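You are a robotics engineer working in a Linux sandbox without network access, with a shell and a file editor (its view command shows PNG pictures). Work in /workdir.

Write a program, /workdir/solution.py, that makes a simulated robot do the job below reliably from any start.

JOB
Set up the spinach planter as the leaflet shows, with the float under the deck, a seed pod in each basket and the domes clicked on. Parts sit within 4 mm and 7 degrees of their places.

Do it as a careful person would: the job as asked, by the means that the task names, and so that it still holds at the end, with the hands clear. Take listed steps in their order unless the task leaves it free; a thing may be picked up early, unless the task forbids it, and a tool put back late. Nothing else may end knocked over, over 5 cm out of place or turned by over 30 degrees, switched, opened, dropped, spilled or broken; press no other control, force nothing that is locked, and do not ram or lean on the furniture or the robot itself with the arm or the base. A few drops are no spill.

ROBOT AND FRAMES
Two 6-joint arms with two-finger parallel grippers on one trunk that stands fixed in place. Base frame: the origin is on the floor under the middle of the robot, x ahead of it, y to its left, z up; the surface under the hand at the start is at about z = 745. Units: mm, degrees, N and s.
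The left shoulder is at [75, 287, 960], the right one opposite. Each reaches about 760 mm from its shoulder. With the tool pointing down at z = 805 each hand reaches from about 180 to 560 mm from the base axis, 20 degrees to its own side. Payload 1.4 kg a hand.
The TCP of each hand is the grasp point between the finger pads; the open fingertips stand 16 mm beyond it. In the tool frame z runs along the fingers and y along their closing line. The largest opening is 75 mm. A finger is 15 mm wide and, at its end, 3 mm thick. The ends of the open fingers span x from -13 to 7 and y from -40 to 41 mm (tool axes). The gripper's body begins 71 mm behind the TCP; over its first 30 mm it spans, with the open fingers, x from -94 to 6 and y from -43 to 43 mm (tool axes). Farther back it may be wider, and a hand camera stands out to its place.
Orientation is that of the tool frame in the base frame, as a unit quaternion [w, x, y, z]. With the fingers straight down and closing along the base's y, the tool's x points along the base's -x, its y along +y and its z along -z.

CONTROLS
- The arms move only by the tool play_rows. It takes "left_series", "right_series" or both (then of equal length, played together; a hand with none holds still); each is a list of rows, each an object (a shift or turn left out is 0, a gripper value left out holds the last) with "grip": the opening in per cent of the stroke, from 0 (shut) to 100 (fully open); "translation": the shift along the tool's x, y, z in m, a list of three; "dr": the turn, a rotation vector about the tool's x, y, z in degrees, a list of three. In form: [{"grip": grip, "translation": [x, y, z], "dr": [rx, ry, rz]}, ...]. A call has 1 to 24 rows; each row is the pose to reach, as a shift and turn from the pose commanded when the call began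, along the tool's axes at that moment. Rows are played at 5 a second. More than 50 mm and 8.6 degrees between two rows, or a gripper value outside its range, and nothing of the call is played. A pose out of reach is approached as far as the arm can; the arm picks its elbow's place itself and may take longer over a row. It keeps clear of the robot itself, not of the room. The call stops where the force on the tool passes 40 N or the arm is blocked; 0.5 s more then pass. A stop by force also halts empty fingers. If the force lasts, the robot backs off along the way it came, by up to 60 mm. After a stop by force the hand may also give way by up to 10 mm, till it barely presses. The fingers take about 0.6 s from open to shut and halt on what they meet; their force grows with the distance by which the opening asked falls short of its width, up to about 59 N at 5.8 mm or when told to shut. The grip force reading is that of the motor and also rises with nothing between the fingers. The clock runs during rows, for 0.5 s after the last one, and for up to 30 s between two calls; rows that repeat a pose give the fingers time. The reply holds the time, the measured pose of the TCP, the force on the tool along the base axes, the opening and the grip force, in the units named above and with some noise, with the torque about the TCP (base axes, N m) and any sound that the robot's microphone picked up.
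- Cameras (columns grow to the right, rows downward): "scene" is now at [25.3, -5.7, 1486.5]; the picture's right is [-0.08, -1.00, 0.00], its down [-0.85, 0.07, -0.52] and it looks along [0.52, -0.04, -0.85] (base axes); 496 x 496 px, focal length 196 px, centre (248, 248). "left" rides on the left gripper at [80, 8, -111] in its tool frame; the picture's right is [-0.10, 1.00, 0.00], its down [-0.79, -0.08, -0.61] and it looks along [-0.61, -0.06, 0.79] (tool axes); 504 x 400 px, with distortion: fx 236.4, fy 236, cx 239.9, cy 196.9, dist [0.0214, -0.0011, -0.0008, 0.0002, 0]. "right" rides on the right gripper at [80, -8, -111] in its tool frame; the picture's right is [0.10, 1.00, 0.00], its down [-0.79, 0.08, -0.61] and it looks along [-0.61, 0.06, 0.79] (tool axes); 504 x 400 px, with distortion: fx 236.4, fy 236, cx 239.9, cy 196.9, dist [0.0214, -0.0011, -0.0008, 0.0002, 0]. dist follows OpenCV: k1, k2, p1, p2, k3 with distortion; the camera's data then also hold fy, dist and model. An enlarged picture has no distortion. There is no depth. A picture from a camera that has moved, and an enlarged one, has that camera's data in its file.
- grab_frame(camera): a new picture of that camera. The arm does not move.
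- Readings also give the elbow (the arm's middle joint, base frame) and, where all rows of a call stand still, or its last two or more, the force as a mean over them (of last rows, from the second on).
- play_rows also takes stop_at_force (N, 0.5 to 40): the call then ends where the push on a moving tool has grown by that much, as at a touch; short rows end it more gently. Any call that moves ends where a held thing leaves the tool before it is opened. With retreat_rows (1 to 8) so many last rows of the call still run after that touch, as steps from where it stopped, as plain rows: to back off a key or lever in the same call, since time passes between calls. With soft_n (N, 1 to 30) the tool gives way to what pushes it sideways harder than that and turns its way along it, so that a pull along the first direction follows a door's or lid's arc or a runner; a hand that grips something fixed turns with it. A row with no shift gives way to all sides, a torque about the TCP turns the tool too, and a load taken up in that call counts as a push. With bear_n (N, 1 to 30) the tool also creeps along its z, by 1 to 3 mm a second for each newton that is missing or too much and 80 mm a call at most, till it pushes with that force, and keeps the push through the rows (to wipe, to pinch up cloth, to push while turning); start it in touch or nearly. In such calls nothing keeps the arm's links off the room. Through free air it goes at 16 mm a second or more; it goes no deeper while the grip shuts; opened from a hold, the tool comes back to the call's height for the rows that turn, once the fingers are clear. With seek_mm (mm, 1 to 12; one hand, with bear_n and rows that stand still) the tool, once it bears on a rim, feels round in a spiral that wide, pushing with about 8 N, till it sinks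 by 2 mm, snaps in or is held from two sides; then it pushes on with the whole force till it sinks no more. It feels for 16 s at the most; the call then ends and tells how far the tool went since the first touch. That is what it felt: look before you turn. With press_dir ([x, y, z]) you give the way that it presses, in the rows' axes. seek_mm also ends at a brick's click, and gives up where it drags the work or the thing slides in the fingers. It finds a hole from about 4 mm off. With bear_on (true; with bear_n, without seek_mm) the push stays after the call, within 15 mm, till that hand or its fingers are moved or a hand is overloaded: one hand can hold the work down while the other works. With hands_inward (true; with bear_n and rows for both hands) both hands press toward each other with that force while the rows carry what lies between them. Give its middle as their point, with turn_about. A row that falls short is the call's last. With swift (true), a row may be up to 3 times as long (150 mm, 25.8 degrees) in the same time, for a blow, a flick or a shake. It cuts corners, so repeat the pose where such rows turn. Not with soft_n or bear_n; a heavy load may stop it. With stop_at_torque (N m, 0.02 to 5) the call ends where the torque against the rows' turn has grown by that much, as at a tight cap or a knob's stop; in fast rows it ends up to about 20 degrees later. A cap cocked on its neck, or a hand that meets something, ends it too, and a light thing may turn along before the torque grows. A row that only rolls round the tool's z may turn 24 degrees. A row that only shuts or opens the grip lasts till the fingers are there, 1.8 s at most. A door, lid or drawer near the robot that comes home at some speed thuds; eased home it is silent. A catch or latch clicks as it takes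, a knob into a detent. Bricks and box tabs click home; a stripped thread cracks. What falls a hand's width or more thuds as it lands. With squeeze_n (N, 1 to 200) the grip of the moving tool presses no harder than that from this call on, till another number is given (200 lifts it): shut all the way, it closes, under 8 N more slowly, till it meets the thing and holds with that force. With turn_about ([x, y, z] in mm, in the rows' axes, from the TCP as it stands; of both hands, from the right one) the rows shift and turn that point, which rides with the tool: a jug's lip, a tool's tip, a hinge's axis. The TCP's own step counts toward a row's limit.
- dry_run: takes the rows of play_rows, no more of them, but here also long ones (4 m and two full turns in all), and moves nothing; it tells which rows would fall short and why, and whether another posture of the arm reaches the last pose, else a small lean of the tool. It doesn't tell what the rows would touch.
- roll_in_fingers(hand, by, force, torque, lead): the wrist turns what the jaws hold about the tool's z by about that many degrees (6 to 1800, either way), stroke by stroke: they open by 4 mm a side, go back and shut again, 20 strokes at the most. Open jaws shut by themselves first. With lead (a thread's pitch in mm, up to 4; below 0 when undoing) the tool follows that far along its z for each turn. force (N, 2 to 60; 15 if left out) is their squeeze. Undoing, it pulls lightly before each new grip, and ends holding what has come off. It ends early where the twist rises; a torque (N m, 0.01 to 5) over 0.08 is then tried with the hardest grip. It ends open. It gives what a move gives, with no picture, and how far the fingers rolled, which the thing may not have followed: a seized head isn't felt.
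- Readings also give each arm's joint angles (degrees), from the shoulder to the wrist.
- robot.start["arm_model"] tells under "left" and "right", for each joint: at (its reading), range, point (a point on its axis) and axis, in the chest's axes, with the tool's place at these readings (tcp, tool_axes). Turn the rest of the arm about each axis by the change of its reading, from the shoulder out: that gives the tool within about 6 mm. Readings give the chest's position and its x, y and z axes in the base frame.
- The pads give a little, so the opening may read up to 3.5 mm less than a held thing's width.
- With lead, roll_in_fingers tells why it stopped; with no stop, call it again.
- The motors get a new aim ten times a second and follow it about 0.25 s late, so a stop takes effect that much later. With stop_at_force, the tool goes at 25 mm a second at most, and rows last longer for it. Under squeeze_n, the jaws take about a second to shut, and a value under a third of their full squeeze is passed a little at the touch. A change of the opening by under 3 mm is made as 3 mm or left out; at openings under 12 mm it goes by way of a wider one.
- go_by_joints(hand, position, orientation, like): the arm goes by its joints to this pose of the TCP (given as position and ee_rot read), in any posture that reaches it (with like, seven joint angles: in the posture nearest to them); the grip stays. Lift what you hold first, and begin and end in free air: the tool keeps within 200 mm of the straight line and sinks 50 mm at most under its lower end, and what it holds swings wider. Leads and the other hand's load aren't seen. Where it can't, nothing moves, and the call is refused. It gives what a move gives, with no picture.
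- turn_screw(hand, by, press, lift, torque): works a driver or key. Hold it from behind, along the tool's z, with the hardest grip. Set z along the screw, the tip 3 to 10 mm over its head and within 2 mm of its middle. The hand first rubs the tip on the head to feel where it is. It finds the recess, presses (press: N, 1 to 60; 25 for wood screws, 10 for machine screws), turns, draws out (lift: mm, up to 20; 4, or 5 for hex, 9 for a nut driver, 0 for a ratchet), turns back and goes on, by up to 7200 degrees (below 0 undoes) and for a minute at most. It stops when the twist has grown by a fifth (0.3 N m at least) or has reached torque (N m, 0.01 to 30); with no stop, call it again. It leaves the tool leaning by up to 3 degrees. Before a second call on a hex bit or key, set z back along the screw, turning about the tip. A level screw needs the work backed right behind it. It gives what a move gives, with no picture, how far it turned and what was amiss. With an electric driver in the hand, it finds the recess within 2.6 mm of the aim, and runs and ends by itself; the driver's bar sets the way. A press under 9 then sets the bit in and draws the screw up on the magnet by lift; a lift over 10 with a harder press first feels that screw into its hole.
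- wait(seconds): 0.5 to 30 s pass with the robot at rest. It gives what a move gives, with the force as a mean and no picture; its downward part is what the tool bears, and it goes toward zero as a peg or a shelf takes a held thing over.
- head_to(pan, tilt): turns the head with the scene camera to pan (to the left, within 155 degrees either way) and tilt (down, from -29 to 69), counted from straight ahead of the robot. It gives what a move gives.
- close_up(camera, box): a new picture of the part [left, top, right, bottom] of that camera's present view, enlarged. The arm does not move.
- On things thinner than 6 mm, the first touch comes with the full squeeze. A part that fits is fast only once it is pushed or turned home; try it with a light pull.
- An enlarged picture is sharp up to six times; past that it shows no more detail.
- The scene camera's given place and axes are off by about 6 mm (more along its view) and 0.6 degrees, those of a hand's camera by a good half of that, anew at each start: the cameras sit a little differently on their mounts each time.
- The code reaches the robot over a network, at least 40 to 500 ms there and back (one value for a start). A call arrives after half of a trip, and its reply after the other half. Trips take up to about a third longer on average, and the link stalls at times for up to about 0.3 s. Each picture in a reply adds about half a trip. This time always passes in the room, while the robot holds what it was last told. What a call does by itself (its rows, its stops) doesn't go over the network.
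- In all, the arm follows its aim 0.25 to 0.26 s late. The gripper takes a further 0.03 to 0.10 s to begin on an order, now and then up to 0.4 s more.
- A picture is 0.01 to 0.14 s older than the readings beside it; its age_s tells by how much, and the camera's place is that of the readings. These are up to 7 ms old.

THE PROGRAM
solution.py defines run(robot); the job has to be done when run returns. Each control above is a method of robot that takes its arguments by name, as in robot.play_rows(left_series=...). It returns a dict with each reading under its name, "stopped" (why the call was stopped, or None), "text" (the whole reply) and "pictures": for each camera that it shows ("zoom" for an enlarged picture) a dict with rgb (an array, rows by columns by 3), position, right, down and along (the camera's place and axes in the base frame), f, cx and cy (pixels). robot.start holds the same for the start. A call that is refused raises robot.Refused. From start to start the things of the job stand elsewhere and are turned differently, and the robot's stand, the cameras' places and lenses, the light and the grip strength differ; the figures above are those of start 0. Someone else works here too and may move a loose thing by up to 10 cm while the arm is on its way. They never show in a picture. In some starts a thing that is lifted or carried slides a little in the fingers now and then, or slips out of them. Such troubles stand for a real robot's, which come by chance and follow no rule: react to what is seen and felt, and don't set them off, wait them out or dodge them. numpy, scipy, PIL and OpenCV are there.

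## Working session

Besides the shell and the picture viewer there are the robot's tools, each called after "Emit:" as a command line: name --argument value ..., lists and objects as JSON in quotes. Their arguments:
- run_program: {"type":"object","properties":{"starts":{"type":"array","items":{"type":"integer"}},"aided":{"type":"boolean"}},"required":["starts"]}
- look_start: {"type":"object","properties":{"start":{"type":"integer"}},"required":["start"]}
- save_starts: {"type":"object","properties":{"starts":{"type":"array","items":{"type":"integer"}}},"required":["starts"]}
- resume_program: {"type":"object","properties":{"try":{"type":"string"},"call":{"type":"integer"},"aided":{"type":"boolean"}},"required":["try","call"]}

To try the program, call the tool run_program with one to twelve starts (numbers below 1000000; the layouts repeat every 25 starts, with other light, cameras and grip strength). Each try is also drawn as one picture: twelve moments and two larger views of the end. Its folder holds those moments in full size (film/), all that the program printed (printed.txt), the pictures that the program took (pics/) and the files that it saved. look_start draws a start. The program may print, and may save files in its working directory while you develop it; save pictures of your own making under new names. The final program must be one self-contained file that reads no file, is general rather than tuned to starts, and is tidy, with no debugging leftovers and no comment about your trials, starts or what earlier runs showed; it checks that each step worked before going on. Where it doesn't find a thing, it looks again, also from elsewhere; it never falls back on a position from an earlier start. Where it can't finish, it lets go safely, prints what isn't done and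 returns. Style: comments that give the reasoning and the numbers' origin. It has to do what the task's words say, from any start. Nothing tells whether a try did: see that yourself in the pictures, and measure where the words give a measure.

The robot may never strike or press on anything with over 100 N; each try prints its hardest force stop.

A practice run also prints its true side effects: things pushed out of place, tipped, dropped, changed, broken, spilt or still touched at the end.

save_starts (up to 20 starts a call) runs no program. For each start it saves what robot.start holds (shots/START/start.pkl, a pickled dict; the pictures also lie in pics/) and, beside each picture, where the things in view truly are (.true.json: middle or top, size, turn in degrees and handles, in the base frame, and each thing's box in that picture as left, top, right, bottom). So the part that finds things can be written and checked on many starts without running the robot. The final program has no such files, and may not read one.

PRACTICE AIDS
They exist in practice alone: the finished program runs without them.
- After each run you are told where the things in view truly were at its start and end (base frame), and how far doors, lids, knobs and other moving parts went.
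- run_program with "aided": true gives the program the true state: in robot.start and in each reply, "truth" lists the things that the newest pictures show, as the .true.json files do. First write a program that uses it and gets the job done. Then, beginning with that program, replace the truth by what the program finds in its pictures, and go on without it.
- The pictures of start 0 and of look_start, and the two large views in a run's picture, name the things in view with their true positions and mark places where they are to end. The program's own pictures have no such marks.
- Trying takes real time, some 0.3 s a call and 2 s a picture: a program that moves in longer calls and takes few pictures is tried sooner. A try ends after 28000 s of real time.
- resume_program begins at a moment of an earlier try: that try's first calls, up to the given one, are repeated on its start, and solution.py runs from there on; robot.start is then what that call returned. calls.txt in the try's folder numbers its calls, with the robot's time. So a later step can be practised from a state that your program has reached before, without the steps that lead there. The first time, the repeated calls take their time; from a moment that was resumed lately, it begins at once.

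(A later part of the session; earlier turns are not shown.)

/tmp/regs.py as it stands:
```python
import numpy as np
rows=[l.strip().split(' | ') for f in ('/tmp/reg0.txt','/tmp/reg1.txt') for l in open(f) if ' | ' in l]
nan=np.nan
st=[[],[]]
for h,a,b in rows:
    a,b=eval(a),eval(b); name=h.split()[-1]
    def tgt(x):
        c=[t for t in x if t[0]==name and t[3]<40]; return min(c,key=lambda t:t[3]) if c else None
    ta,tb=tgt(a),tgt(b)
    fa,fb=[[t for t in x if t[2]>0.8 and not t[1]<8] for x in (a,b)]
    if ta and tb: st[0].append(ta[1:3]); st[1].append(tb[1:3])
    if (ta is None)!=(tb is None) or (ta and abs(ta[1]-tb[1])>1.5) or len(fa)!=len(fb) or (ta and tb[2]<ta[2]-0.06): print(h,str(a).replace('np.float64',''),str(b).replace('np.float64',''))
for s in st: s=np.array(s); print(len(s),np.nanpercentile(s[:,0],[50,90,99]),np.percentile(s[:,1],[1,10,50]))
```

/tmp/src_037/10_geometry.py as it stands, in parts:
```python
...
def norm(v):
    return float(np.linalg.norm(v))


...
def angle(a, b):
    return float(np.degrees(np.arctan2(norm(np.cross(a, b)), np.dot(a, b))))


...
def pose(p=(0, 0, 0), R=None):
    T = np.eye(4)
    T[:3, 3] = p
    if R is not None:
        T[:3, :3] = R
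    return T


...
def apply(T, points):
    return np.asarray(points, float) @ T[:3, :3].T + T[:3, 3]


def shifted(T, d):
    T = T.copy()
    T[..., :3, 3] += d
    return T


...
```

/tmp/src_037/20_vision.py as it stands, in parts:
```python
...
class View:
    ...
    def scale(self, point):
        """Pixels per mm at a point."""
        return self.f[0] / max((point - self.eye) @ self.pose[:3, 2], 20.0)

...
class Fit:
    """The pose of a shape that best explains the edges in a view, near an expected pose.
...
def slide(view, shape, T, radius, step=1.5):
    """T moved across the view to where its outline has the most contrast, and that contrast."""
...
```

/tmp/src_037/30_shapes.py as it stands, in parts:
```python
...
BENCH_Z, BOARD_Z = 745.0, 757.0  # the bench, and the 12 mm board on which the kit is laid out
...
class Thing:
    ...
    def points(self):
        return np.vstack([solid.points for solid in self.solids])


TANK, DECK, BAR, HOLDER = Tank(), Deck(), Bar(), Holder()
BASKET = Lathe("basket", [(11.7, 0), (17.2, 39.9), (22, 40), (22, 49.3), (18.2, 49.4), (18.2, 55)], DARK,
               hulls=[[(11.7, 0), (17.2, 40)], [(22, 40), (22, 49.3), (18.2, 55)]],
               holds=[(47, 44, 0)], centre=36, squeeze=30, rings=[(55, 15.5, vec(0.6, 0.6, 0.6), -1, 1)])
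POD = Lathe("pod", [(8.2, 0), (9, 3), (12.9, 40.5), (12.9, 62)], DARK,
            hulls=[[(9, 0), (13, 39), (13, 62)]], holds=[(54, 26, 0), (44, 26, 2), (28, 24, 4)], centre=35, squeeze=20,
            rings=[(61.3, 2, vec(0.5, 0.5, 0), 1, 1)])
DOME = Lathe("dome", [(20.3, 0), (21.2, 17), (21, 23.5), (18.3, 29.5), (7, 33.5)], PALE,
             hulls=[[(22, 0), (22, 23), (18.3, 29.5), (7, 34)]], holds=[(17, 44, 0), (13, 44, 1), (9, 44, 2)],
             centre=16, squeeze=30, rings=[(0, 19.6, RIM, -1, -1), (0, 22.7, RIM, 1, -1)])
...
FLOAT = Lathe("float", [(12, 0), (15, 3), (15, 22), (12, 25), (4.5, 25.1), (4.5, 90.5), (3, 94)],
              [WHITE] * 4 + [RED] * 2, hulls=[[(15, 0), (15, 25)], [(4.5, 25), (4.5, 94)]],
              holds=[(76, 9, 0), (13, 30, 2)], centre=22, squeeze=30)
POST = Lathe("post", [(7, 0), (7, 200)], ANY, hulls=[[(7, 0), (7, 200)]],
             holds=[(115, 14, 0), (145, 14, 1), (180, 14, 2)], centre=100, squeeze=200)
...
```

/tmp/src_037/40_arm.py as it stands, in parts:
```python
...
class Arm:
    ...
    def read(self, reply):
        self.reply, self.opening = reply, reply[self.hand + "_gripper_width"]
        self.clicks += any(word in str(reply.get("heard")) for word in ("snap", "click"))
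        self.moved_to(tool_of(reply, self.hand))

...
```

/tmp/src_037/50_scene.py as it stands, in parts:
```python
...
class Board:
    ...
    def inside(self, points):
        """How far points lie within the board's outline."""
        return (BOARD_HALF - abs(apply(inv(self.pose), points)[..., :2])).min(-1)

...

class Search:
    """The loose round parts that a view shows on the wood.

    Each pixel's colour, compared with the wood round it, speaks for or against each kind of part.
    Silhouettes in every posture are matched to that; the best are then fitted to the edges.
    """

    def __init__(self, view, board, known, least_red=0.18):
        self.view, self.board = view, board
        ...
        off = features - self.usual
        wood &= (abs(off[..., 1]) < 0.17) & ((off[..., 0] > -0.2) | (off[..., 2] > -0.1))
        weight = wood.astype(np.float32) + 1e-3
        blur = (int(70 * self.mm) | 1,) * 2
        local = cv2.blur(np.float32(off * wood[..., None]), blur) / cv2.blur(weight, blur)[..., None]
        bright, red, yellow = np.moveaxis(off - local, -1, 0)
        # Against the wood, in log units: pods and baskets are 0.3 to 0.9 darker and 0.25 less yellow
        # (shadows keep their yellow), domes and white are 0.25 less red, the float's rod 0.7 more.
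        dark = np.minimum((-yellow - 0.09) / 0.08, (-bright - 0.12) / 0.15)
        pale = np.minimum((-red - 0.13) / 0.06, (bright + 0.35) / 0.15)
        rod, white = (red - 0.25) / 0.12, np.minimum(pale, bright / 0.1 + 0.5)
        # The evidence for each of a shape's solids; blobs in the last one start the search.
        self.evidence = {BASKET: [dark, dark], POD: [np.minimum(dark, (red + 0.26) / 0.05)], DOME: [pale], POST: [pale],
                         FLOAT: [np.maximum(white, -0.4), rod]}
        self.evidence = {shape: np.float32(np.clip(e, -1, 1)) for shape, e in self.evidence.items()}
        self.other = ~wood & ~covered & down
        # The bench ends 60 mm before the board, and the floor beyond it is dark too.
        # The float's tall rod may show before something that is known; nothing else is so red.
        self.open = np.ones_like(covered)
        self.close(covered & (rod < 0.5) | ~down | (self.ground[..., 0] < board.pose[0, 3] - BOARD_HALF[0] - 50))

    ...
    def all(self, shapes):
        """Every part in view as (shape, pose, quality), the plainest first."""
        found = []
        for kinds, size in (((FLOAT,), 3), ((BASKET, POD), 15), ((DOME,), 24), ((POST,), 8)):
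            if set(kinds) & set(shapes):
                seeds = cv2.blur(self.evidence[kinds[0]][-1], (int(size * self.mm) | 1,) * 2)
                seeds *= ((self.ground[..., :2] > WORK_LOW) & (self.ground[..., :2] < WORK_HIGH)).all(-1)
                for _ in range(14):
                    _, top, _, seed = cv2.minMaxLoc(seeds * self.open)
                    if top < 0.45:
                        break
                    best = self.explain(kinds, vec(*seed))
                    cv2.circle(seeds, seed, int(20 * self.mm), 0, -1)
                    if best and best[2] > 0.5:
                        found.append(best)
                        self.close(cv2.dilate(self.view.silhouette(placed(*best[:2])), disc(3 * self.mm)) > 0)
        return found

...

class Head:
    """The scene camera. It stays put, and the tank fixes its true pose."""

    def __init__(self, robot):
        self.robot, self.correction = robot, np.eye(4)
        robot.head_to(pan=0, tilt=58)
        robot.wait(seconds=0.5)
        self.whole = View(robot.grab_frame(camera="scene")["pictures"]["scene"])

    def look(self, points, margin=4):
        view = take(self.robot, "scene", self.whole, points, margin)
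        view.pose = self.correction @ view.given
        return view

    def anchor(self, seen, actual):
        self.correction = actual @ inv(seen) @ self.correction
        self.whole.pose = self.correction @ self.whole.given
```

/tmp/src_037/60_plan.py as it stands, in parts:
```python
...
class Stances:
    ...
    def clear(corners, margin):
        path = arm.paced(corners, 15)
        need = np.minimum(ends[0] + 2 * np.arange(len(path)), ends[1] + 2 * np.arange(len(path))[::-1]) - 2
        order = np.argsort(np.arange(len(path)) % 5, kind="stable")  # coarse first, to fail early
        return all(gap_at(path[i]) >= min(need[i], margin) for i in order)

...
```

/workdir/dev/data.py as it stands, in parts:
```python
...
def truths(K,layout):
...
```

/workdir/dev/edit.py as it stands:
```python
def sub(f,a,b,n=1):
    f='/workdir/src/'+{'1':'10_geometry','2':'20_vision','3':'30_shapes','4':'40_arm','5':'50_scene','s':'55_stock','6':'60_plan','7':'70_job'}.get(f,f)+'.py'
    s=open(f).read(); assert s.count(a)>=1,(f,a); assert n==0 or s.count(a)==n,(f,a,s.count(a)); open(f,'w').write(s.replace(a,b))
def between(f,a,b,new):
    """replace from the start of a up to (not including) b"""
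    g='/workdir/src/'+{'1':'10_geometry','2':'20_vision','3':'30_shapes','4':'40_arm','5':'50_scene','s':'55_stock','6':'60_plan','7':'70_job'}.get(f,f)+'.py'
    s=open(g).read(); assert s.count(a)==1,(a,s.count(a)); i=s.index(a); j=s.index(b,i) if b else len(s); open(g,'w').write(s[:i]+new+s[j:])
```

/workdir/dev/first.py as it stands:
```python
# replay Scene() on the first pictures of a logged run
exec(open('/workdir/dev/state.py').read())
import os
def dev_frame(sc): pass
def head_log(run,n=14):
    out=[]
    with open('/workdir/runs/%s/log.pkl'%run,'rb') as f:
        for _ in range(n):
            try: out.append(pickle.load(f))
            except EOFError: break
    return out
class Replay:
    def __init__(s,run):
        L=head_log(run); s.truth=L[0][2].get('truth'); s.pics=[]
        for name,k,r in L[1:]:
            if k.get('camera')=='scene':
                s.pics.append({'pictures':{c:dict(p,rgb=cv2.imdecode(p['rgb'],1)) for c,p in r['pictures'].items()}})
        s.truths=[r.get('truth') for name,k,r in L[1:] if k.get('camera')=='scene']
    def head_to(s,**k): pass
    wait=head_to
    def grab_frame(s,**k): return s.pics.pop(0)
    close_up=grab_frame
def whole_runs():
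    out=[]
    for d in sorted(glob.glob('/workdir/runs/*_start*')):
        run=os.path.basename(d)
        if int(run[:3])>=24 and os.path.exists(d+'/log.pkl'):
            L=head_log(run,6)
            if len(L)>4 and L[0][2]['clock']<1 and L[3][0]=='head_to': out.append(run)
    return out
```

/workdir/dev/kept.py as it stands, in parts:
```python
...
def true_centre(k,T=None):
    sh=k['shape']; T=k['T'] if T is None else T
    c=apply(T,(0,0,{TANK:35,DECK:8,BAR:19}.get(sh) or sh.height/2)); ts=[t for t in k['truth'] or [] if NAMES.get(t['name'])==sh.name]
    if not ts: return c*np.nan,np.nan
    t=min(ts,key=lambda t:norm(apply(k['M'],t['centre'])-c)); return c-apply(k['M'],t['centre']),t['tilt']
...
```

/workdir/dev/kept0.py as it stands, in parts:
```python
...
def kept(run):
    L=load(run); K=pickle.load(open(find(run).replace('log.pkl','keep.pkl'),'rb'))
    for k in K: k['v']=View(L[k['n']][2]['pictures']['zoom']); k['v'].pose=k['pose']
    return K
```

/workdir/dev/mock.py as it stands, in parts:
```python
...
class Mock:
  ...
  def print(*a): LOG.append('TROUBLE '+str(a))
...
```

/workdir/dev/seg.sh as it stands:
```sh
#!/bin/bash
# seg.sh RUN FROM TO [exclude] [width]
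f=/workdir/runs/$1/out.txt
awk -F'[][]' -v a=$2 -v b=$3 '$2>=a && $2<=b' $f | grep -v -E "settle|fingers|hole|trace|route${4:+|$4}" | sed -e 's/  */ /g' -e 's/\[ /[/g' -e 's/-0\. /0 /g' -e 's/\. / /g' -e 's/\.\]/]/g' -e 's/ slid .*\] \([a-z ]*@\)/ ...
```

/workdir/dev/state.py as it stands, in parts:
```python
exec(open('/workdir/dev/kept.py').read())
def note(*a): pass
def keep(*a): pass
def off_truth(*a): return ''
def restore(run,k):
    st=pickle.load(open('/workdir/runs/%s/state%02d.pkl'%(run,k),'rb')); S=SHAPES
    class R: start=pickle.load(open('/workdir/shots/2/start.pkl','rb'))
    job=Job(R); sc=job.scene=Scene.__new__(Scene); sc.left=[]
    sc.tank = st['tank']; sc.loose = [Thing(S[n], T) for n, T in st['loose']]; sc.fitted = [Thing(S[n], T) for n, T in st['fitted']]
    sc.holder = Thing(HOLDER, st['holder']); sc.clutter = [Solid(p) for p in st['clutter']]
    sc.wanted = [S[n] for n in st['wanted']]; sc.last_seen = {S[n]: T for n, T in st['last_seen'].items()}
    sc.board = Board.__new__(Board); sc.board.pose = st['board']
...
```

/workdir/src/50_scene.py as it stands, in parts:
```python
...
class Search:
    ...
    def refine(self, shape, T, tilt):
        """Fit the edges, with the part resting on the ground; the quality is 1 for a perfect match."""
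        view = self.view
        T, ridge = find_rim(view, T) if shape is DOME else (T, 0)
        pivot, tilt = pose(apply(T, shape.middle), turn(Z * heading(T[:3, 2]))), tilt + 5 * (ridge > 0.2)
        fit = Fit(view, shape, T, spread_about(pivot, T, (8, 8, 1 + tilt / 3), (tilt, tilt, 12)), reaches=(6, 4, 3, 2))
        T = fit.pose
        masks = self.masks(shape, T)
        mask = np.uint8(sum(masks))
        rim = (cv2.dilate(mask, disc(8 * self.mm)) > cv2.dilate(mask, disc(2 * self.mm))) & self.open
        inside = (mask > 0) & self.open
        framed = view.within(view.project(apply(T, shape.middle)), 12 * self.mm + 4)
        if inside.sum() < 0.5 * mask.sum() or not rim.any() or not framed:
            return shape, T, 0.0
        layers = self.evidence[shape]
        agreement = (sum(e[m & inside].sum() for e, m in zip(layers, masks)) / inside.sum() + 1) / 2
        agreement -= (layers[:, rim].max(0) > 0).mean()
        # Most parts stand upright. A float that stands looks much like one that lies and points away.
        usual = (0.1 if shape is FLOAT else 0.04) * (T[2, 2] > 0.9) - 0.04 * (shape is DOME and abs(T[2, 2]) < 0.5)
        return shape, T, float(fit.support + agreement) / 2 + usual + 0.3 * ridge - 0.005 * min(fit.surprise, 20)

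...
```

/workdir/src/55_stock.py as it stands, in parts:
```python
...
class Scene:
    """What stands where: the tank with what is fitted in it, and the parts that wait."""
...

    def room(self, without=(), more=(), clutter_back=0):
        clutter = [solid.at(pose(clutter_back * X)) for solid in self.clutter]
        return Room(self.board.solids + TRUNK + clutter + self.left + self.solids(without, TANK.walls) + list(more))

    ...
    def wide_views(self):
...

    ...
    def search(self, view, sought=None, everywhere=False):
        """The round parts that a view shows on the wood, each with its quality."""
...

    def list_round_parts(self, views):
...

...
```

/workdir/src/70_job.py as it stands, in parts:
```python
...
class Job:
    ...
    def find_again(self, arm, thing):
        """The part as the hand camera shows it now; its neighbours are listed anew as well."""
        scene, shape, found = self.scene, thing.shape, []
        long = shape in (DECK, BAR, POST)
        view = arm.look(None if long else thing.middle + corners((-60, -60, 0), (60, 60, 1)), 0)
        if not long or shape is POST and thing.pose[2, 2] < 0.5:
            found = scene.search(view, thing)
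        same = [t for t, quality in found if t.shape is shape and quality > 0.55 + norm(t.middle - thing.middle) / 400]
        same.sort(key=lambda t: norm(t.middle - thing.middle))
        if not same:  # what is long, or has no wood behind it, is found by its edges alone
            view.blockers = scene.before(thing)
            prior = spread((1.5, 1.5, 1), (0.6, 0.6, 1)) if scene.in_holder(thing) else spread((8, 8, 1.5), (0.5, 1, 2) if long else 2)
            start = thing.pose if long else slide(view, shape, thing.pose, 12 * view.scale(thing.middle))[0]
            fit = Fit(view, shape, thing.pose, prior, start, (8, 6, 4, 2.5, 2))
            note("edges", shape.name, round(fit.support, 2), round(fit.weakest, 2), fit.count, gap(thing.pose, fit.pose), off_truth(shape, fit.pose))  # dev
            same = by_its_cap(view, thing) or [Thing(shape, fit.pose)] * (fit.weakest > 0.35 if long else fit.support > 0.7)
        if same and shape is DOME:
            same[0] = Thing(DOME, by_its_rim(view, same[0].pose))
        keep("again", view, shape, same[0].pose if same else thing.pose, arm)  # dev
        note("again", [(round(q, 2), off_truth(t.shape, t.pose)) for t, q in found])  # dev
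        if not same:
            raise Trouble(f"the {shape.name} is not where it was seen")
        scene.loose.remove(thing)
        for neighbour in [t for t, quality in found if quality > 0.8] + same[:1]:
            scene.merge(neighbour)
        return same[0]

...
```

View /workdir/pics/a.png

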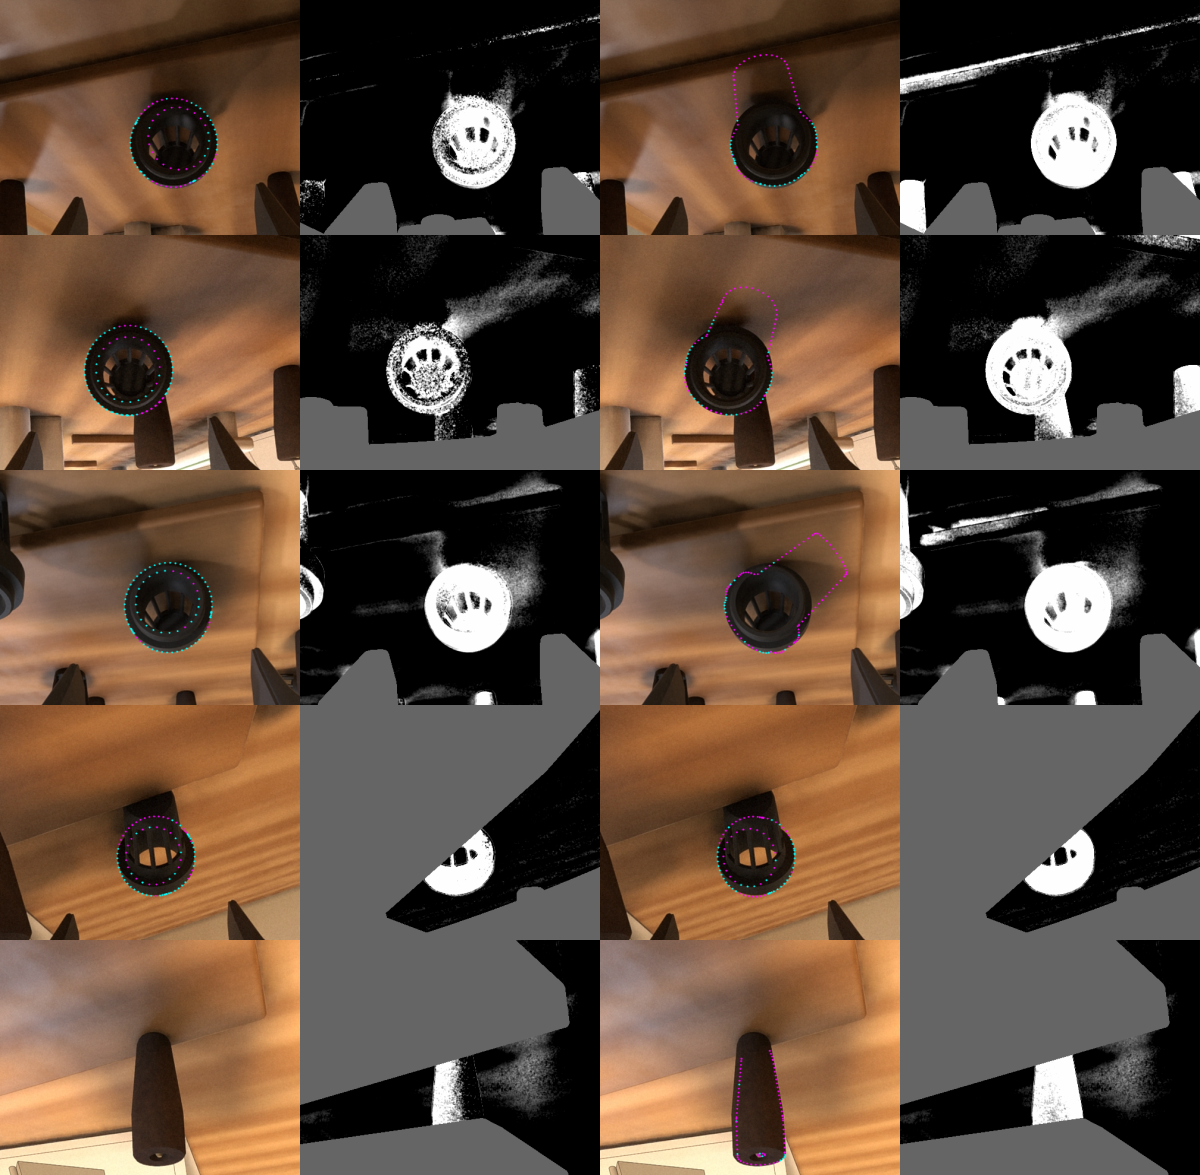

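```bash
cd /workdir; python3 - <<'E'
exec(open('/workdir/dev/edit.py').read())
sub('5','''        dark = np.minimum((-yellow - 0.09) / 0.08, (-bright - 0.12) / 0.15)
''','''        dark = np.minimum((-yellow - 0.09) / 0.08, (-bright - 0.12) / 0.15)
        # A pod's shaded side has too little light to show its hue, but is darker than shadows, by 0.85 or more.
        peat = np.minimum(np.maximum(dark, (-bright - 0.85) / 0.15), (red + 0.26) / 0.05)
''')
sub('5','''        self.evidence = {BASKET: [dark, dark], POD: [np.minimum(dark, (red + 0.26) / 0.05)], DOME: [pale], POST: [pale],
                         FLOAT: [np.maximum(white, -0.4), rod]}
''','''        self.evidence = {BASKET: [dark, dark], POD: [peat], DOME: [pale], POST: [pale], FLOAT: [np.maximum(white, -0.4), rod]}
''')
sub('5','''                seeds = cv2.blur(self.evidence[kinds[0]][-1], (int(size * self.mm) | 1,) * 2)
''','''                seeds = np.max([cv2.blur(self.evidence[kind][-1], (int(size * self.mm) | 1,) * 2) for kind in kinds], 0)
''')
E
cat > /tmp/reg.py <<'E'
exec(open('/workdir/dev/first.py').read())
cv2.setNumThreads(1)
src=open('/tmp/src_037/50_scene.py').read()
g=dict(globals()); exec(src[src.index('class Search:'):src.index('class Head:')],g)
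V={'old':g['Search'],'new':Search}
part=int(sys.argv[1])
runs=[r for r in whole_runs() if int(r[:3])>=33 and not r.startswith('037')][part::2]
for run in runs:
    try: job,seat=restore(run,2)
    except Exception as e: print(run,e); continue
    sc=job.scene; K=kept(run,['again'],['pod','basket'])
    for k in K:
        if k['truth'] is None: continue
        row=[]
        for name,S in V.items():
            v=k['v']; sc.board.pose=k['board']
            f=S(v,sc.board,[b for b in v.blockers if np.ptp(b.points[:,1])<700]+sc.clutter).all([BASKET,POD])
            out=[]
            for sh,T,q in f:
                e,t=true_centre(dict(k,shape=sh),T); out.append((sh.name,round(float(norm(e)),1),round(float(q),2),round(float(norm(apply(T,sh.middle)-apply(k['T'],k['shape'].middle))))))
            row.append(out)
        print(run,k['n'],k['shape'].name,'|',row[0],'|',row[1],flush=True)
E
(timeout 570 python3 /tmp/reg.py 0 > /tmp/reg0.txt 2>&1 &) ; timeout 570 python3 /tmp/reg.py 1 > /tmp/reg1.txt 2>&1; sleep 5; wc -l /tmp/reg?.txt;python3 /tmp/regs.py | cut -c1-200
```

```text
  264 /tmp/reg0.txt
  250 /tmp/reg1.txt
  514 total
033_start55 279 pod [] [('pod', 0.8, 0.97, 0)]
033_start55 324 pod [] [('pod', 0.3, 0.94, 0)]
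034_start77 293 pod [] [('pod', 0.7, 0.92, 0)]
034_start77 353 pod [('pod', 2.3, 0.88, 0)] [('pod', 6.2, 0.91, 5)]
034_start80 326 pod [] [('pod', 1.6, 0.92, 0)]
035_start87 334 pod [('pod', 18.0, 0.55, 18)] [('pod', 2.4, 0.85, 1)]
036_start102 284 pod [] [('pod', 0.4, 0.92, 0)]
036_start91 202 basket [('basket', 1.9, 0.62, 0)] []
038_start21 326 pod [] [('pod', 2.5, 0.93, 20)]
038_start21 346 pod [] [('pod', 1.5, 0.93, 19)]
038_start21 438 pod [] [('pod', 1.9, 0.9, 16)]
038_start49 250 pod [] [('pod', 1.8, 0.86, 0)]
038_start49 339 pod [] [('pod', 1.3, 0.85, 0)]
033_start57 210 basket [('basket', 0.9, 0.79, 0)] []
033_start57 325 pod [] [('pod', 11.9, 0.79, 5)]
033_start59 362 pod [] [('pod', 2.1, 0.84, 0)]
033_start59 428 pod [] [('pod', 1.2, 0.87, 0)]
033_start59 462 pod [] [('pod', 2.1, 0.91, 1)]
034_start63 316 pod [('pod', 5.7, 0.89, 0)] [('pod', 1.8, 0.92, 6)]
034_start65 219 basket [('basket', 1.4, 0.73, 0)] [('pod', 27.4, 0.71, 101)]
034_start65 279 pod [] [('pod', 1.6, 0.87, 0)]
034_start65 307 pod [] [('pod', 1.2, 0.95, 0)]
034_start65 339 pod [] [('pod', 2.6, 0.93, 0)]
035_start84 370 pod [] [('pod', 1.4, 0.79, 0)]
035_start84 458 pod [] [('pod', 1.6, 0.86, 0)]
035_start90 319 pod [] [('pod', 4.1, 0.88, 0)]
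035_start92 258 pod [] [('pod', 0.5, 0.97, 0)]
036_start105 256 pod [] [('pod', 1.0, 0.97, 0)]
036_start105 320 pod [] [('pod', 1.3, 0.92, 0)]
038_start44 322 pod [('pod', 2.0, 0.91, 0)] [('pod', 2.7, 0.76, 1)]
038_start46 335 pod [] [('pod', 2.3, 0.91, 1)]
038_start71 334 pod [] [('pod', 2.3, 0.93, 16)]
471 [1.5  2.9  8.65] [0.63 0.85 0.93]
471 [1.5  2.8  8.08] [0.71 0.86 0.94]
```

```bash
cd /workdir; cat > /tmp/reg3.py <<'E'
exec(open('/workdir/dev/first.py').read())
cv2.setNumThreads(1)
src=open('/tmp/src_037/50_scene.py').read()
g=dict(globals()); exec(src[src.index('class Search:'):src.index('class Head:')],g)
V={'old':g['Search'],'new':Search}
part=int(sys.argv[1])
runs=[r for r in whole_runs() if int(r[:3])>=33 and not r.startswith('037')][part::2]
for run in runs:
    try:
        R=Replay(run); pics=list(R.pics); truth={(t['name'],tuple(t['centre'])):t for tt in [R.truth]+R.truths for t in tt or []}
        Search=V['new']; sc=Scene(R)
    except Exception as e: print(run,'ERR',repr(e)); continue
    R.pics=pics[3:6]; views=sc.wide_views(); out=[]
    for name,S in V.items():
        Search=S; sc.loose=[t for t in sc.loose if t.shape in (DECK,BAR,POST)]; sc.list_round_parts(views)
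        out.append([t for t in sc.loose if t.shape in (POD,BASKET)])
    diff=[(i,t.shape.name,t.middle.round().tolist(),round(angle(t.pose[:3,2],Z))) for i in (0,1) for t in out[i] if not any(o.shape is t.shape and norm(o.middle-t.middle)<4 and angle(o.pose[:3,2],t.pose[:3,2])<15 for o in out[1-i])]
    print(run,[len(o) for o in out],diff,[(t['name'][-3:],np.round(t['centre']).tolist()) for t in truth.values() if any(norm(np.array(t['centre'])-d[2])<35 for d in diff)][:4],flush=True)
E
(timeout 570 python3 /tmp/reg3.py 0 > /tmp/reg0.txt 2>&1 &) ; timeout 570 python3 /tmp/reg3.py 1 > /tmp/reg1.txt 2>&1; sleep 10; wc -l /tmp/reg?.txt; cat /tmp/reg?.txt | grep -v '\[8, 8\] \[\] \[\]' | cut -c1-300
```

```text
  28 /tmp/reg0.txt
  30 /tmp/reg1.txt
  58 total
035_start91 [7, 7] [] []
036_start91 [7, 7] [] []
035_start92 [7, 8] [(1, 'pod', [515.0, 96.0, 792.0], 1)] [('pod', [509.0, 92.0, 788.0])]
038_start44 [9, 8] [(0, 'pod', [625.0, 271.0, 780.0], 0)] [('pod', [626.0, 270.0, 776.0])]
```

```bash
cd /workdir; cat > /tmp/reg4.py <<'E'
exec(open('/tmp/reg3.py').read().split("part=int")[0])
run='038_start44'
R=Replay(run); pics=list(R.pics); Search=V['new']; sc=Scene(R)
R.pics=pics[3:6]; views=sc.wide_views()
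print([(t['name'][-3:],np.round(t['centre']).tolist(),t['tilt']) for t in R.truths[0] if t['name'][-3:] in('pod','ket')], sc.board.pose[:3,3])
for name,S in V.items():
    Search=S; sc.loose=[t for t in sc.loose if t.shape in (DECK,BAR,POST)]
    for v in views: print(name,[(t.shape.name,t.middle.round().tolist(),round(angle(t.pose[:3,2],Z)),round(float(q),2)) for t,q in sc.search(v) if t.shape is POD])
E
python3 /tmp/reg4.py
```

```text
[('ket', [391.0, 357.0, 784.0], 0), ('pod', [505.0, 366.0, 788.0], 0), ('ket', [274.0, 291.0, 772.0], 0), ('pod', [500.0, 438.0, 776.0], 0), ('ket', [348.0, 428.0, 772.0], 0), ('pod', [323.0, 362.0, 788.0], 0), ('ket', [577.0, 349.0, 784.0], 0), ('pod', [626.0, 270.0, 776.0], 0)] [456.09  19.27 757.  ]
old [('pod', [504.0, 367.0, 792.0], 1, 0.93), ('pod', [498.0, 439.0, 780.0], 1, 0.9), ('pod', [322.0, 363.0, 792.0], 0, 0.88), ('pod', [625.0, 271.0, 780.0], 0, 0.79)]
old [('pod', [644.0, 280.0, 761.0], 99, 0.79)]
old []
new [('pod', [504.0, 367.0, 792.0], 1, 0.93), ('pod', [498.0, 439.0, 780.0], 1, 0.92), ('pod', [322.0, 363.0, 792.0], 0, 0.88), ('pod', [644.0, 280.0, 761.0], 100, 0.83)]
new [('pod', [644.0, 280.0, 761.0], 100, 0.84)]
new []
```

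```bash
cd /workdir; cat > /tmp/reg5.py <<'E'
exec(open('/workdir/dev/first.py').read())
cv2.setNumThreads(1)
part=int(sys.argv[1]); seen=set()
runs=[r for r in whole_runs() if int(r[:3])>=30 and not r.startswith('037')][part::2]
old=Search.refine; olde=Search.explain; cur=[]
def refine(s,shape,T,tilt):
    r=old(s,shape,T,tilt); cur.append((r,tilt)); return r
def ex(s,k,seed):
    cur.clear(); r=olde(s,k,seed)
    if r and r[2]>0.6 and r[0] in (POD,BASKET) and log is not None: log.append(list(cur))
    return r
Search.refine=refine; Search.explain=ex
for run in runs:
    log=None
    try: R=Replay(run); pics=list(R.pics); sc=Scene(R)
    except Exception as e: continue
    truth=[t for tt in [R.truth]+R.truths for t in tt or [] if t['name'][-3:] in ('pod','ket')]
    if not truth: continue
    R.pics=pics[3:6]; views=sc.wide_views(); log=[]
    sc.loose=[t for t in sc.loose if t.shape in (DECK,BAR,POST)]
    for v in views: sc.search(v)
    for c in log:
        rows=[]
        for (sh,T,q),tilt in c:
            m=apply(T,(0,0,sh.height/2)); t=min(truth,key=lambda t:norm(t['centre']-m)); e=norm((t['centre']-m)*(1,1,1))
            rows.append((round(float(q),2),sh.name,round(angle(T[:3,2],Z)),tilt,round(float(e)),t['name'][-3:],t['tilt']))
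        rows.sort(reverse=True)
        ok=lambda r: r[1][-3:]==r[5] and abs(r[2]-r[6])<15 and r[4]<11
        if not ok(rows[0]) or rows[0][3]==4: print(run,'OK' if ok(rows[0]) else 'BAD',rows[0],'next',rows[1:2],'true',[r for r in rows if ok(r)][:1],flush=True)
E
(timeout 570 python3 /tmp/reg5.py 0 > /tmp/reg0.txt 2>&1 &) ; timeout 570 python3 /tmp/reg5.py 1 > /tmp/reg1.txt 2>&1; sleep 10; cat /tmp/reg?.txt | tr -d "'," | cut -c1-200 | head -70
```

```text
032_start30 BAD (0.86 basket 180 1.0 15 ket 180) next [(0.67 basket 75 1.0 23 ket 180)] true []
032_start30 BAD (0.8 basket 0 1.0 12 ket 0) next [(0.59 basket 75 1.0 16 ket 0)] true []
032_start30 BAD (0.9 pod 84 1.0 13 pod 84) next [(0.58 pod 84 1.0 14 pod 84)] true []
032_start30 BAD (0.92 pod 1 1.0 11 pod 0) next [(0.58 pod 84 1.0 25 pod 0)] true []
032_start30 BAD (0.86 basket 0 1.0 12 ket 0) next [(0.67 basket 97 4.0 13 ket 0)] true []
032_start30 BAD (0.9 pod 1 1.0 15 pod 0) next [(0.87 pod 92 4.0 50 pod 0)] true []
032_start30 BAD (0.9 basket 180 1.0 15 ket 180) next [(0.71 basket 75 1.0 23 ket 180)] true []
032_start30 BAD (0.91 pod 84 1.0 13 pod 84) next [(0.61 pod 84 1.0 14 pod 84)] true []
032_start30 BAD (0.93 pod 1 1.0 12 pod 0) next [(0.61 pod 84 1.0 25 pod 0)] true []
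032_start30 BAD (0.84 basket 0 1.0 12 ket 0) next [(0.6 basket 102 4.0 13 ket 0)] true []
032_start30 BAD (0.9 pod 1 1.0 15 pod 0) next [(0.87 pod 92 4.0 50 pod 0)] true []
032_start30 BAD (0.84 basket 0 1.0 12 ket 0) next [(0.61 basket 75 1.0 17 ket 0)] true []
032_start30 BAD (0.82 pod 1 1.0 11 pod 0) next [(0.49 pod 180 1.0 17 pod 0)] true []
032_start36 BAD (0.85 basket 0 1.0 12 ket 0) next [(0.65 basket 75 1.0 16 ket 0)] true []
032_start36 BAD (0.85 pod 1 1.0 11 pod 0) next [(0.83 pod 1 1.0 14 pod 0)] true []
032_start36 BAD (0.85 basket 0 1.0 11 ket 0) next [(0.56 basket 76 1.0 13 ket 0)] true []
032_start36 BAD (0.88 pod 1 1.0 12 pod 0) next [(0.67 pod 100 4.0 21 pod 0)] true []
032_start36 BAD (0.87 basket 0 1.0 11 ket 0) next [(0.5 basket 75 1.0 14 ket 0)] true []
032_start36 BAD (0.83 basket 75 1.0 13 ket 75) next [(0.55 basket 0 1.0 17 ket 75)] true []
032_start36 BAD (0.86 basket 0 1.0 12 ket 0) next [(0.65 basket 75 1.0 17 ket 0)] true []
032_start36 BAD (0.88 basket 0 1.0 11 ket 0) next [(0.56 basket 75 1.0 15 ket 0)] true []
032_start36 BAD (0.84 pod 1 1.0 14 pod 0) next [(0.84 pod 1 1.0 12 pod 0)] true []
032_start36 BAD (0.87 basket 0 1.0 11 ket 0) next [(0.51 basket 180 1.0 18 ket 0)] true []
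032_start36 BAD (0.91 pod 1 1.0 12 pod 0) next [(0.65 pod 101 4.0 21 pod 0)] true []
032_start36 BAD (0.79 basket 75 1.0 13 ket 75) next [(0.55 basket 1 1.0 18 ket 75)] true []
032_start36 BAD (0.82 pod 1 1.0 11 pod 0) next [(0.58 pod 179 1.0 15 pod 0)] true []
033_start39 BAD (0.88 basket 93 4.0 13 ket 0) next [(0.88 basket 0 1.0 7 ket 0)] true [(0.88 basket 0 1.0 7 ket 0)]
033_start39 BAD (0.64 basket 75 1.0 13 ket 0) next [(0.41 basket 75 1.0 21 ket 0)] true [(0.0 basket 0 1.0 7 ket 0)]
033_start60 BAD (0.95 pod 0 1.0 15 pod 0) next [(0.94 pod 0 1.0 3 pod 0)] true [(0.94 pod 0 1.0 3 pod 0)]
034_start61 BAD (0.85 basket 0 1.0 13 ket 0) next [(0.65 basket 75 1.0 15 ket 0)] true []
034_start61 BAD (0.81 basket 0 1.0 11 ket 0) next [(0.48 basket 76 1.0 14 ket 0)] true []
034_start61 BAD (0.84 pod 1 1.0 12 pod 0) next [(0.66 pod 97 4.0 20 pod 0)] true []
034_start61 BAD (0.91 pod 1 1.0 12 pod 0) next [(0.64 pod 100 4.0 19 pod 0)] true []
034_start61 BAD (0.85 basket 0 1.0 11 ket 0) next [(0.51 basket 179 1.0 11 ket 0)] true []
034_start61 BAD (0.87 basket 75 1.0 13 ket 75) next [(0.5 basket 1 1.0 22 ket 75)] true []
034_start61 BAD (0.86 basket 0 1.0 13 ket 0) next [(0.63 basket 75 1.0 14 ket 0)] true []
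034_start61 BAD (0.85 pod 0 1.0 12 pod 0) next [(0.67 pod 96 4.0 19 pod 0)] true []
034_start61 BAD (0.87 basket 0 1.0 11 ket 0) next [(0.5 basket 75 1.0 15 ket 0)] true []
034_start61 BAD (0.91 pod 1 1.0 12 pod 0) next [(0.69 pod 101 4.0 19 pod 0)] true []
034_start61 BAD (0.89 basket 0 1.0 11 ket 0) next [(0.51 basket 180 1.0 12 ket 0)] true []
034_start61 BAD (0.85 basket 75 1.0 13 ket 75) next [(0.51 basket 1 1.0 22 ket 75)] true [(0.38 basket 75 1.0 10 ket 75)]
034_start64 BAD (0.84 basket 94 4.0 6 ket 0) next [(0.82 basket 0 1.0 4 ket 0)] true [(0.82 basket 0 1.0 4 ket 0)]
034_start64 BAD (0.84 basket 94 4.0 6 ket 0) next [(0.82 basket 0 1.0 4 ket 0)] true [(0.82 basket 0 1.0 4 ket 0)]
034_start67 BAD (0.88 basket 0 1.0 21 ket 0) next [(0.87 basket 0 1.0 6 ket 0)] true [(0.87 basket 0 1.0 6 ket 0)]
034_start77 OK (0.85 pod 91 4.0 7 pod 84) next [(0.85 pod 85 1.0 6 pod 84)] true [(0.85 pod 91 4.0 7 pod 84)]
034_start80 BAD (0.89 pod 1 1.0 11 pod 0) next [(0.86 pod 93 4.0 45 pod 0)] true []
034_start80 BAD (0.85 pod 1 1.0 11 pod 0) next [(0.84 pod 93 4.0 45 pod 0)] true []
035_start78 BAD (0.86 basket 0 1.0 13 ket 0) next [(0.8 basket 93 4.0 18 ket 0)] true []
035_start78 BAD (0.91 pod 1 1.0 13 pod 0) next [(0.74 pod 84 1.0 20 pod 0)] true []
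035_start78 BAD (0.93 pod 0 1.0 13 pod 0) next [(0.78 pod 84 1.0 21 pod 0)] true []
035_start78 BAD (0.89 basket 0 1.0 12 ket 0) next [(0.73 basket 75 1.0 12 ket 0)] true []
035_start78 BAD (0.86 basket 0 1.0 13 ket 0) next [(0.59 basket 75 1.0 13 ket 0)] true []
035_start78 BAD (0.94 pod 1 1.0 13 pod 0) next [(0.54 pod 179 1.0 10 pod 0)] true []
035_start78 BAD (0.86 basket 1 1.0 13 ket 0) next [(0.82 basket 101 4.0 11 ket 0)] true []
035_start78 BAD (0.89 pod 1 1.0 13 pod 0) next [(0.63 pod 174 3.0 11 pod 0)] true []
035_start78 BAD (0.87 basket 0 1.0 13 ket 0) next [(0.84 basket 94 4.0 18 ket 0)] true []
035_start78 BAD (0.92 pod 0 1.0 13 pod 0) next [(0.78 pod 84 1.0 23 pod 0)] true []
035_start78 BAD (0.9 pod 1 1.0 13 pod 0) next [(0.74 pod 84 1.0 20 pod 0)] true []
035_start83 BAD (0.88 basket 0 1.0 21 ket 0) next [(0.86 basket 95 4.0 23 ket 0)] true []
035_start83 BAD (0.94 basket 0 1.0 22 ket 0) next [(0.79 basket 75 1.0 27 ket 0)] true []
035_start83 BAD (0.91 basket 0 1.0 20 ket 0) next [(0.7 basket 75 1.0 22 ket 0)] true []
035_start83 BAD (0.86 pod 84 1.0 20 pod 84) next [(0.57 pod 84 1.0 23 pod 84)] true []
035_start83 BAD (0.92 pod 1 1.0 18 pod 0) next [(0.68 pod 84 1.0 28 pod 0)] true []
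035_start83 BAD (0.94 pod 1 1.0 19 pod 0) next [(0.88 pod 105 4.0 30 pod 0)] true []
035_start83 BAD (0.92 basket 0 1.0 16 ket 0) next [(0.75 basket 159 4.0 24 ket 0)] true []
035_start83 BAD (0.92 pod 1 1.0 18 pod 0) next [(0.62 pod 77 4.0 22 pod 0)] true []
035_start83 BAD (0.86 basket 0 1.0 21 ket 0) next [(0.85 basket 95 4.0 23 ket 0)] true []
035_start83 BAD (0.94 basket 0 1.0 22 ket 0) next [(0.74 basket 75 1.0 27 ket 0)] true []
035_start83 BAD (0.9 basket 0 1.0 20 ket 0) next [(0.69 basket 75 1.0 24 ket 0)] true []
035_start83 BAD (0.92 pod 1 1.0 18 pod 0) next [(0.66 pod 84 1.0 29 pod 0)] true []
```

```bash
cd /workdir; python3 - <<'E'
exec(open('/workdir/dev/edit.py').read())
sub('5','''        # Most parts stand upright. A float that stands looks much like one that lies and points away.
        usual = (0.1 if shape is FLOAT else 0.04) * (T[2, 2] > 0.9) - 0.04 * (shape is DOME and abs(T[2, 2]) < 0.5)
''','''        # Most parts stand upright, and then look much like one that lies, or is tipped over the edge, and points away.
        usual = (0.1 if shape is FLOAT else 0.04) * (T[2, 2] > 0.9) - 0.04 * (shape is DOME and abs(T[2, 2]) < 0.5)
        usual -= 0.06 * (shape in (BASKET, POD) and tilt > 1)
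''')
sub('7','''            start = thing.pose if long else slide(view, shape, thing.pose, 12 * view.scale(thing.middle))[0]
            fit = Fit(view, shape, thing.pose, prior, start, (8, 6, 4, 2.5, 2))
''','''            starts = [(T, T if long else slide(view, shape, T, 12 * view.scale(thing.middle))[0]) for T in scene.levels(thing)]
            fit = max((Fit(view, shape, T, prior, start, (8, 6, 4, 2.5, 2)) for T, start in starts), key=lambda f: f.support)
''')
sub('s','''    def room(self, without=(), more=(), clutter_back=0):
''','''    def levels(self, thing):
        """The poses that a part may have: by the board's edge, the head cannot tell whether it is on the board or the bench."""
        ray, up = thing.middle - self.head.whole.eye, (BOARD_Z - BENCH_Z) * np.sign(BOARD_Z - 6 - thing.points[:, 2].min())
        unsure = thing.shape in (FLOAT, BASKET, POD, DOME) and abs(self.board.inside(thing.middle)) < 25
        return [thing.pose] + [shifted(thing.pose, ray * up / ray[2])] * bool(unsure)

    def room(self, without=(), more=(), clutter_back=0):
''')
E
dev/seg.sh 038_start21 596 660 "survey|held" 190
```

```text
[597] grip [-0.8 0.3 -0.4 0.1 0.2 -0.1] width 41.8 44
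[601] place q [24 55 44 83 -8 101] (-1.9999999999999751, 59)
[604] bearings 0.86 0.56 88 [0.2 -1 -1.4 0 0 0.1] dome@[420 -40 882] t0 ERR [0 -0.5 -1.5] t0
[607] lined [0.4 -1.4] 0.1
[608] lower [1.1 -0.5] [0.2, -1.1, 1.4] dome@[418 -39 870] t0 ERR [-0.7 -1.2 -1.7] t1
[612] lined [0.5 -1.3] 0.1
[613] lower [1 6] [1.3, 0.2, 4.3] dome@[419 -39 865] t0 ERR [-0.9 -2 -2.2] t0
[618] basket 0.65 [1.2 1.2 0 -0.1 0.1 0 ] (([1.1, -60 , 65 ]), 0, 37.0)
[618] seated dome [0.1599999964237213, -0.03999999910593033, 0.38999998569488525] TRUE (([2.1, -68 , 106 ]), 15, 86.0)
[621] bearings 0.89 0.8 182 [0.3 0.8 -1.1 0 0.2 0 ] None
[623] touch right [35 43 63 66 2 7] [0.1 0.5 5.2 0.3 -0.2 0.2] (([2.1, -68 , 106 ]), 15, 86.0)
[624] wiggled [0 0.4 7 0.4 -0.3 0 ] None
[625] touch right [36 43 64 65 2 8] [0.3 0.6 4.8 0.4 -0.4 0 ] (([3.1, -65 , 107 ]), 8, 88.0)
[626] plan right 2.2 [419.4 -40.1 863 ] tilt 0 q [36 43 69 61 -3 -21] 64 hold [-0.5 0 20 ] 10
[629] reach [-0.1 -0.7 -0.5 0.1 0 -0.1]
[631] grip [0 -0.6 0.1 0.1 0 -0.2] width 41.8 44
[635] lower [1.9 8.8] [0.0, -1.0, 8.1] dome@[392 -310 787] t1 ERR [-3.4 -2.3 2.6] t75
[641] basket 0.35 [0.8 3.4 0 -1 0.6 0 ] (([-0.6, -6.1, 65 ]), 0, -18.0)
[641] seated dome [-0.38999998569488525, -0.699999988079071, 0.3199999928474426] TRUE (([0.2, 50.9, 104 ]), 0, 105.0)
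[644] BOARD [0 -1 0 0 0 0] 0.09
[644] plan right 4.4 [395.1 -313.2 778.2] tilt 90 q [-18 36 113 37 -18 83] 64 hold [0 0 17] 70
[646] rim 0.29 21 1.9 0.28 [-3.9 -13.8 8.9 81.2 22.8 47.5] dome@[394 -312 770] t171 ERR [-0.4 0.8 -8.5] t91
[646] again [(0.86, 'dome@[392 -312 778] t90 ERR [-2.3 0.5 -0.9] t91')]
[646] plan right 3.9 [392.5 -311.2 778.1] tilt 90 q [-18 33 118 33 -18 89] 64 hold [0 0 17] 70
[648] close 0.89 0.8 80 4.7 [0.4 -1.8 0.4 -2.6 0.7 0 ] dome@[393 -314 779] t87 ERR [-1.8 -1.2 0.3] t91
[649] reach [-0.7 0 -0.2 -0.1 0.3 -0.2]
[651] grip [-0.9 0 -0.2 -0.1 0.3 -0.1] width 41.4 44
[654] SLIDE dome [3.9 -2.3 -0.2] [418.0, -47.0, 898.0] 0
[658] SLIDE dome [-2.7 6.3 1.8] [167.0, -559.0, 1010.0] 48
```

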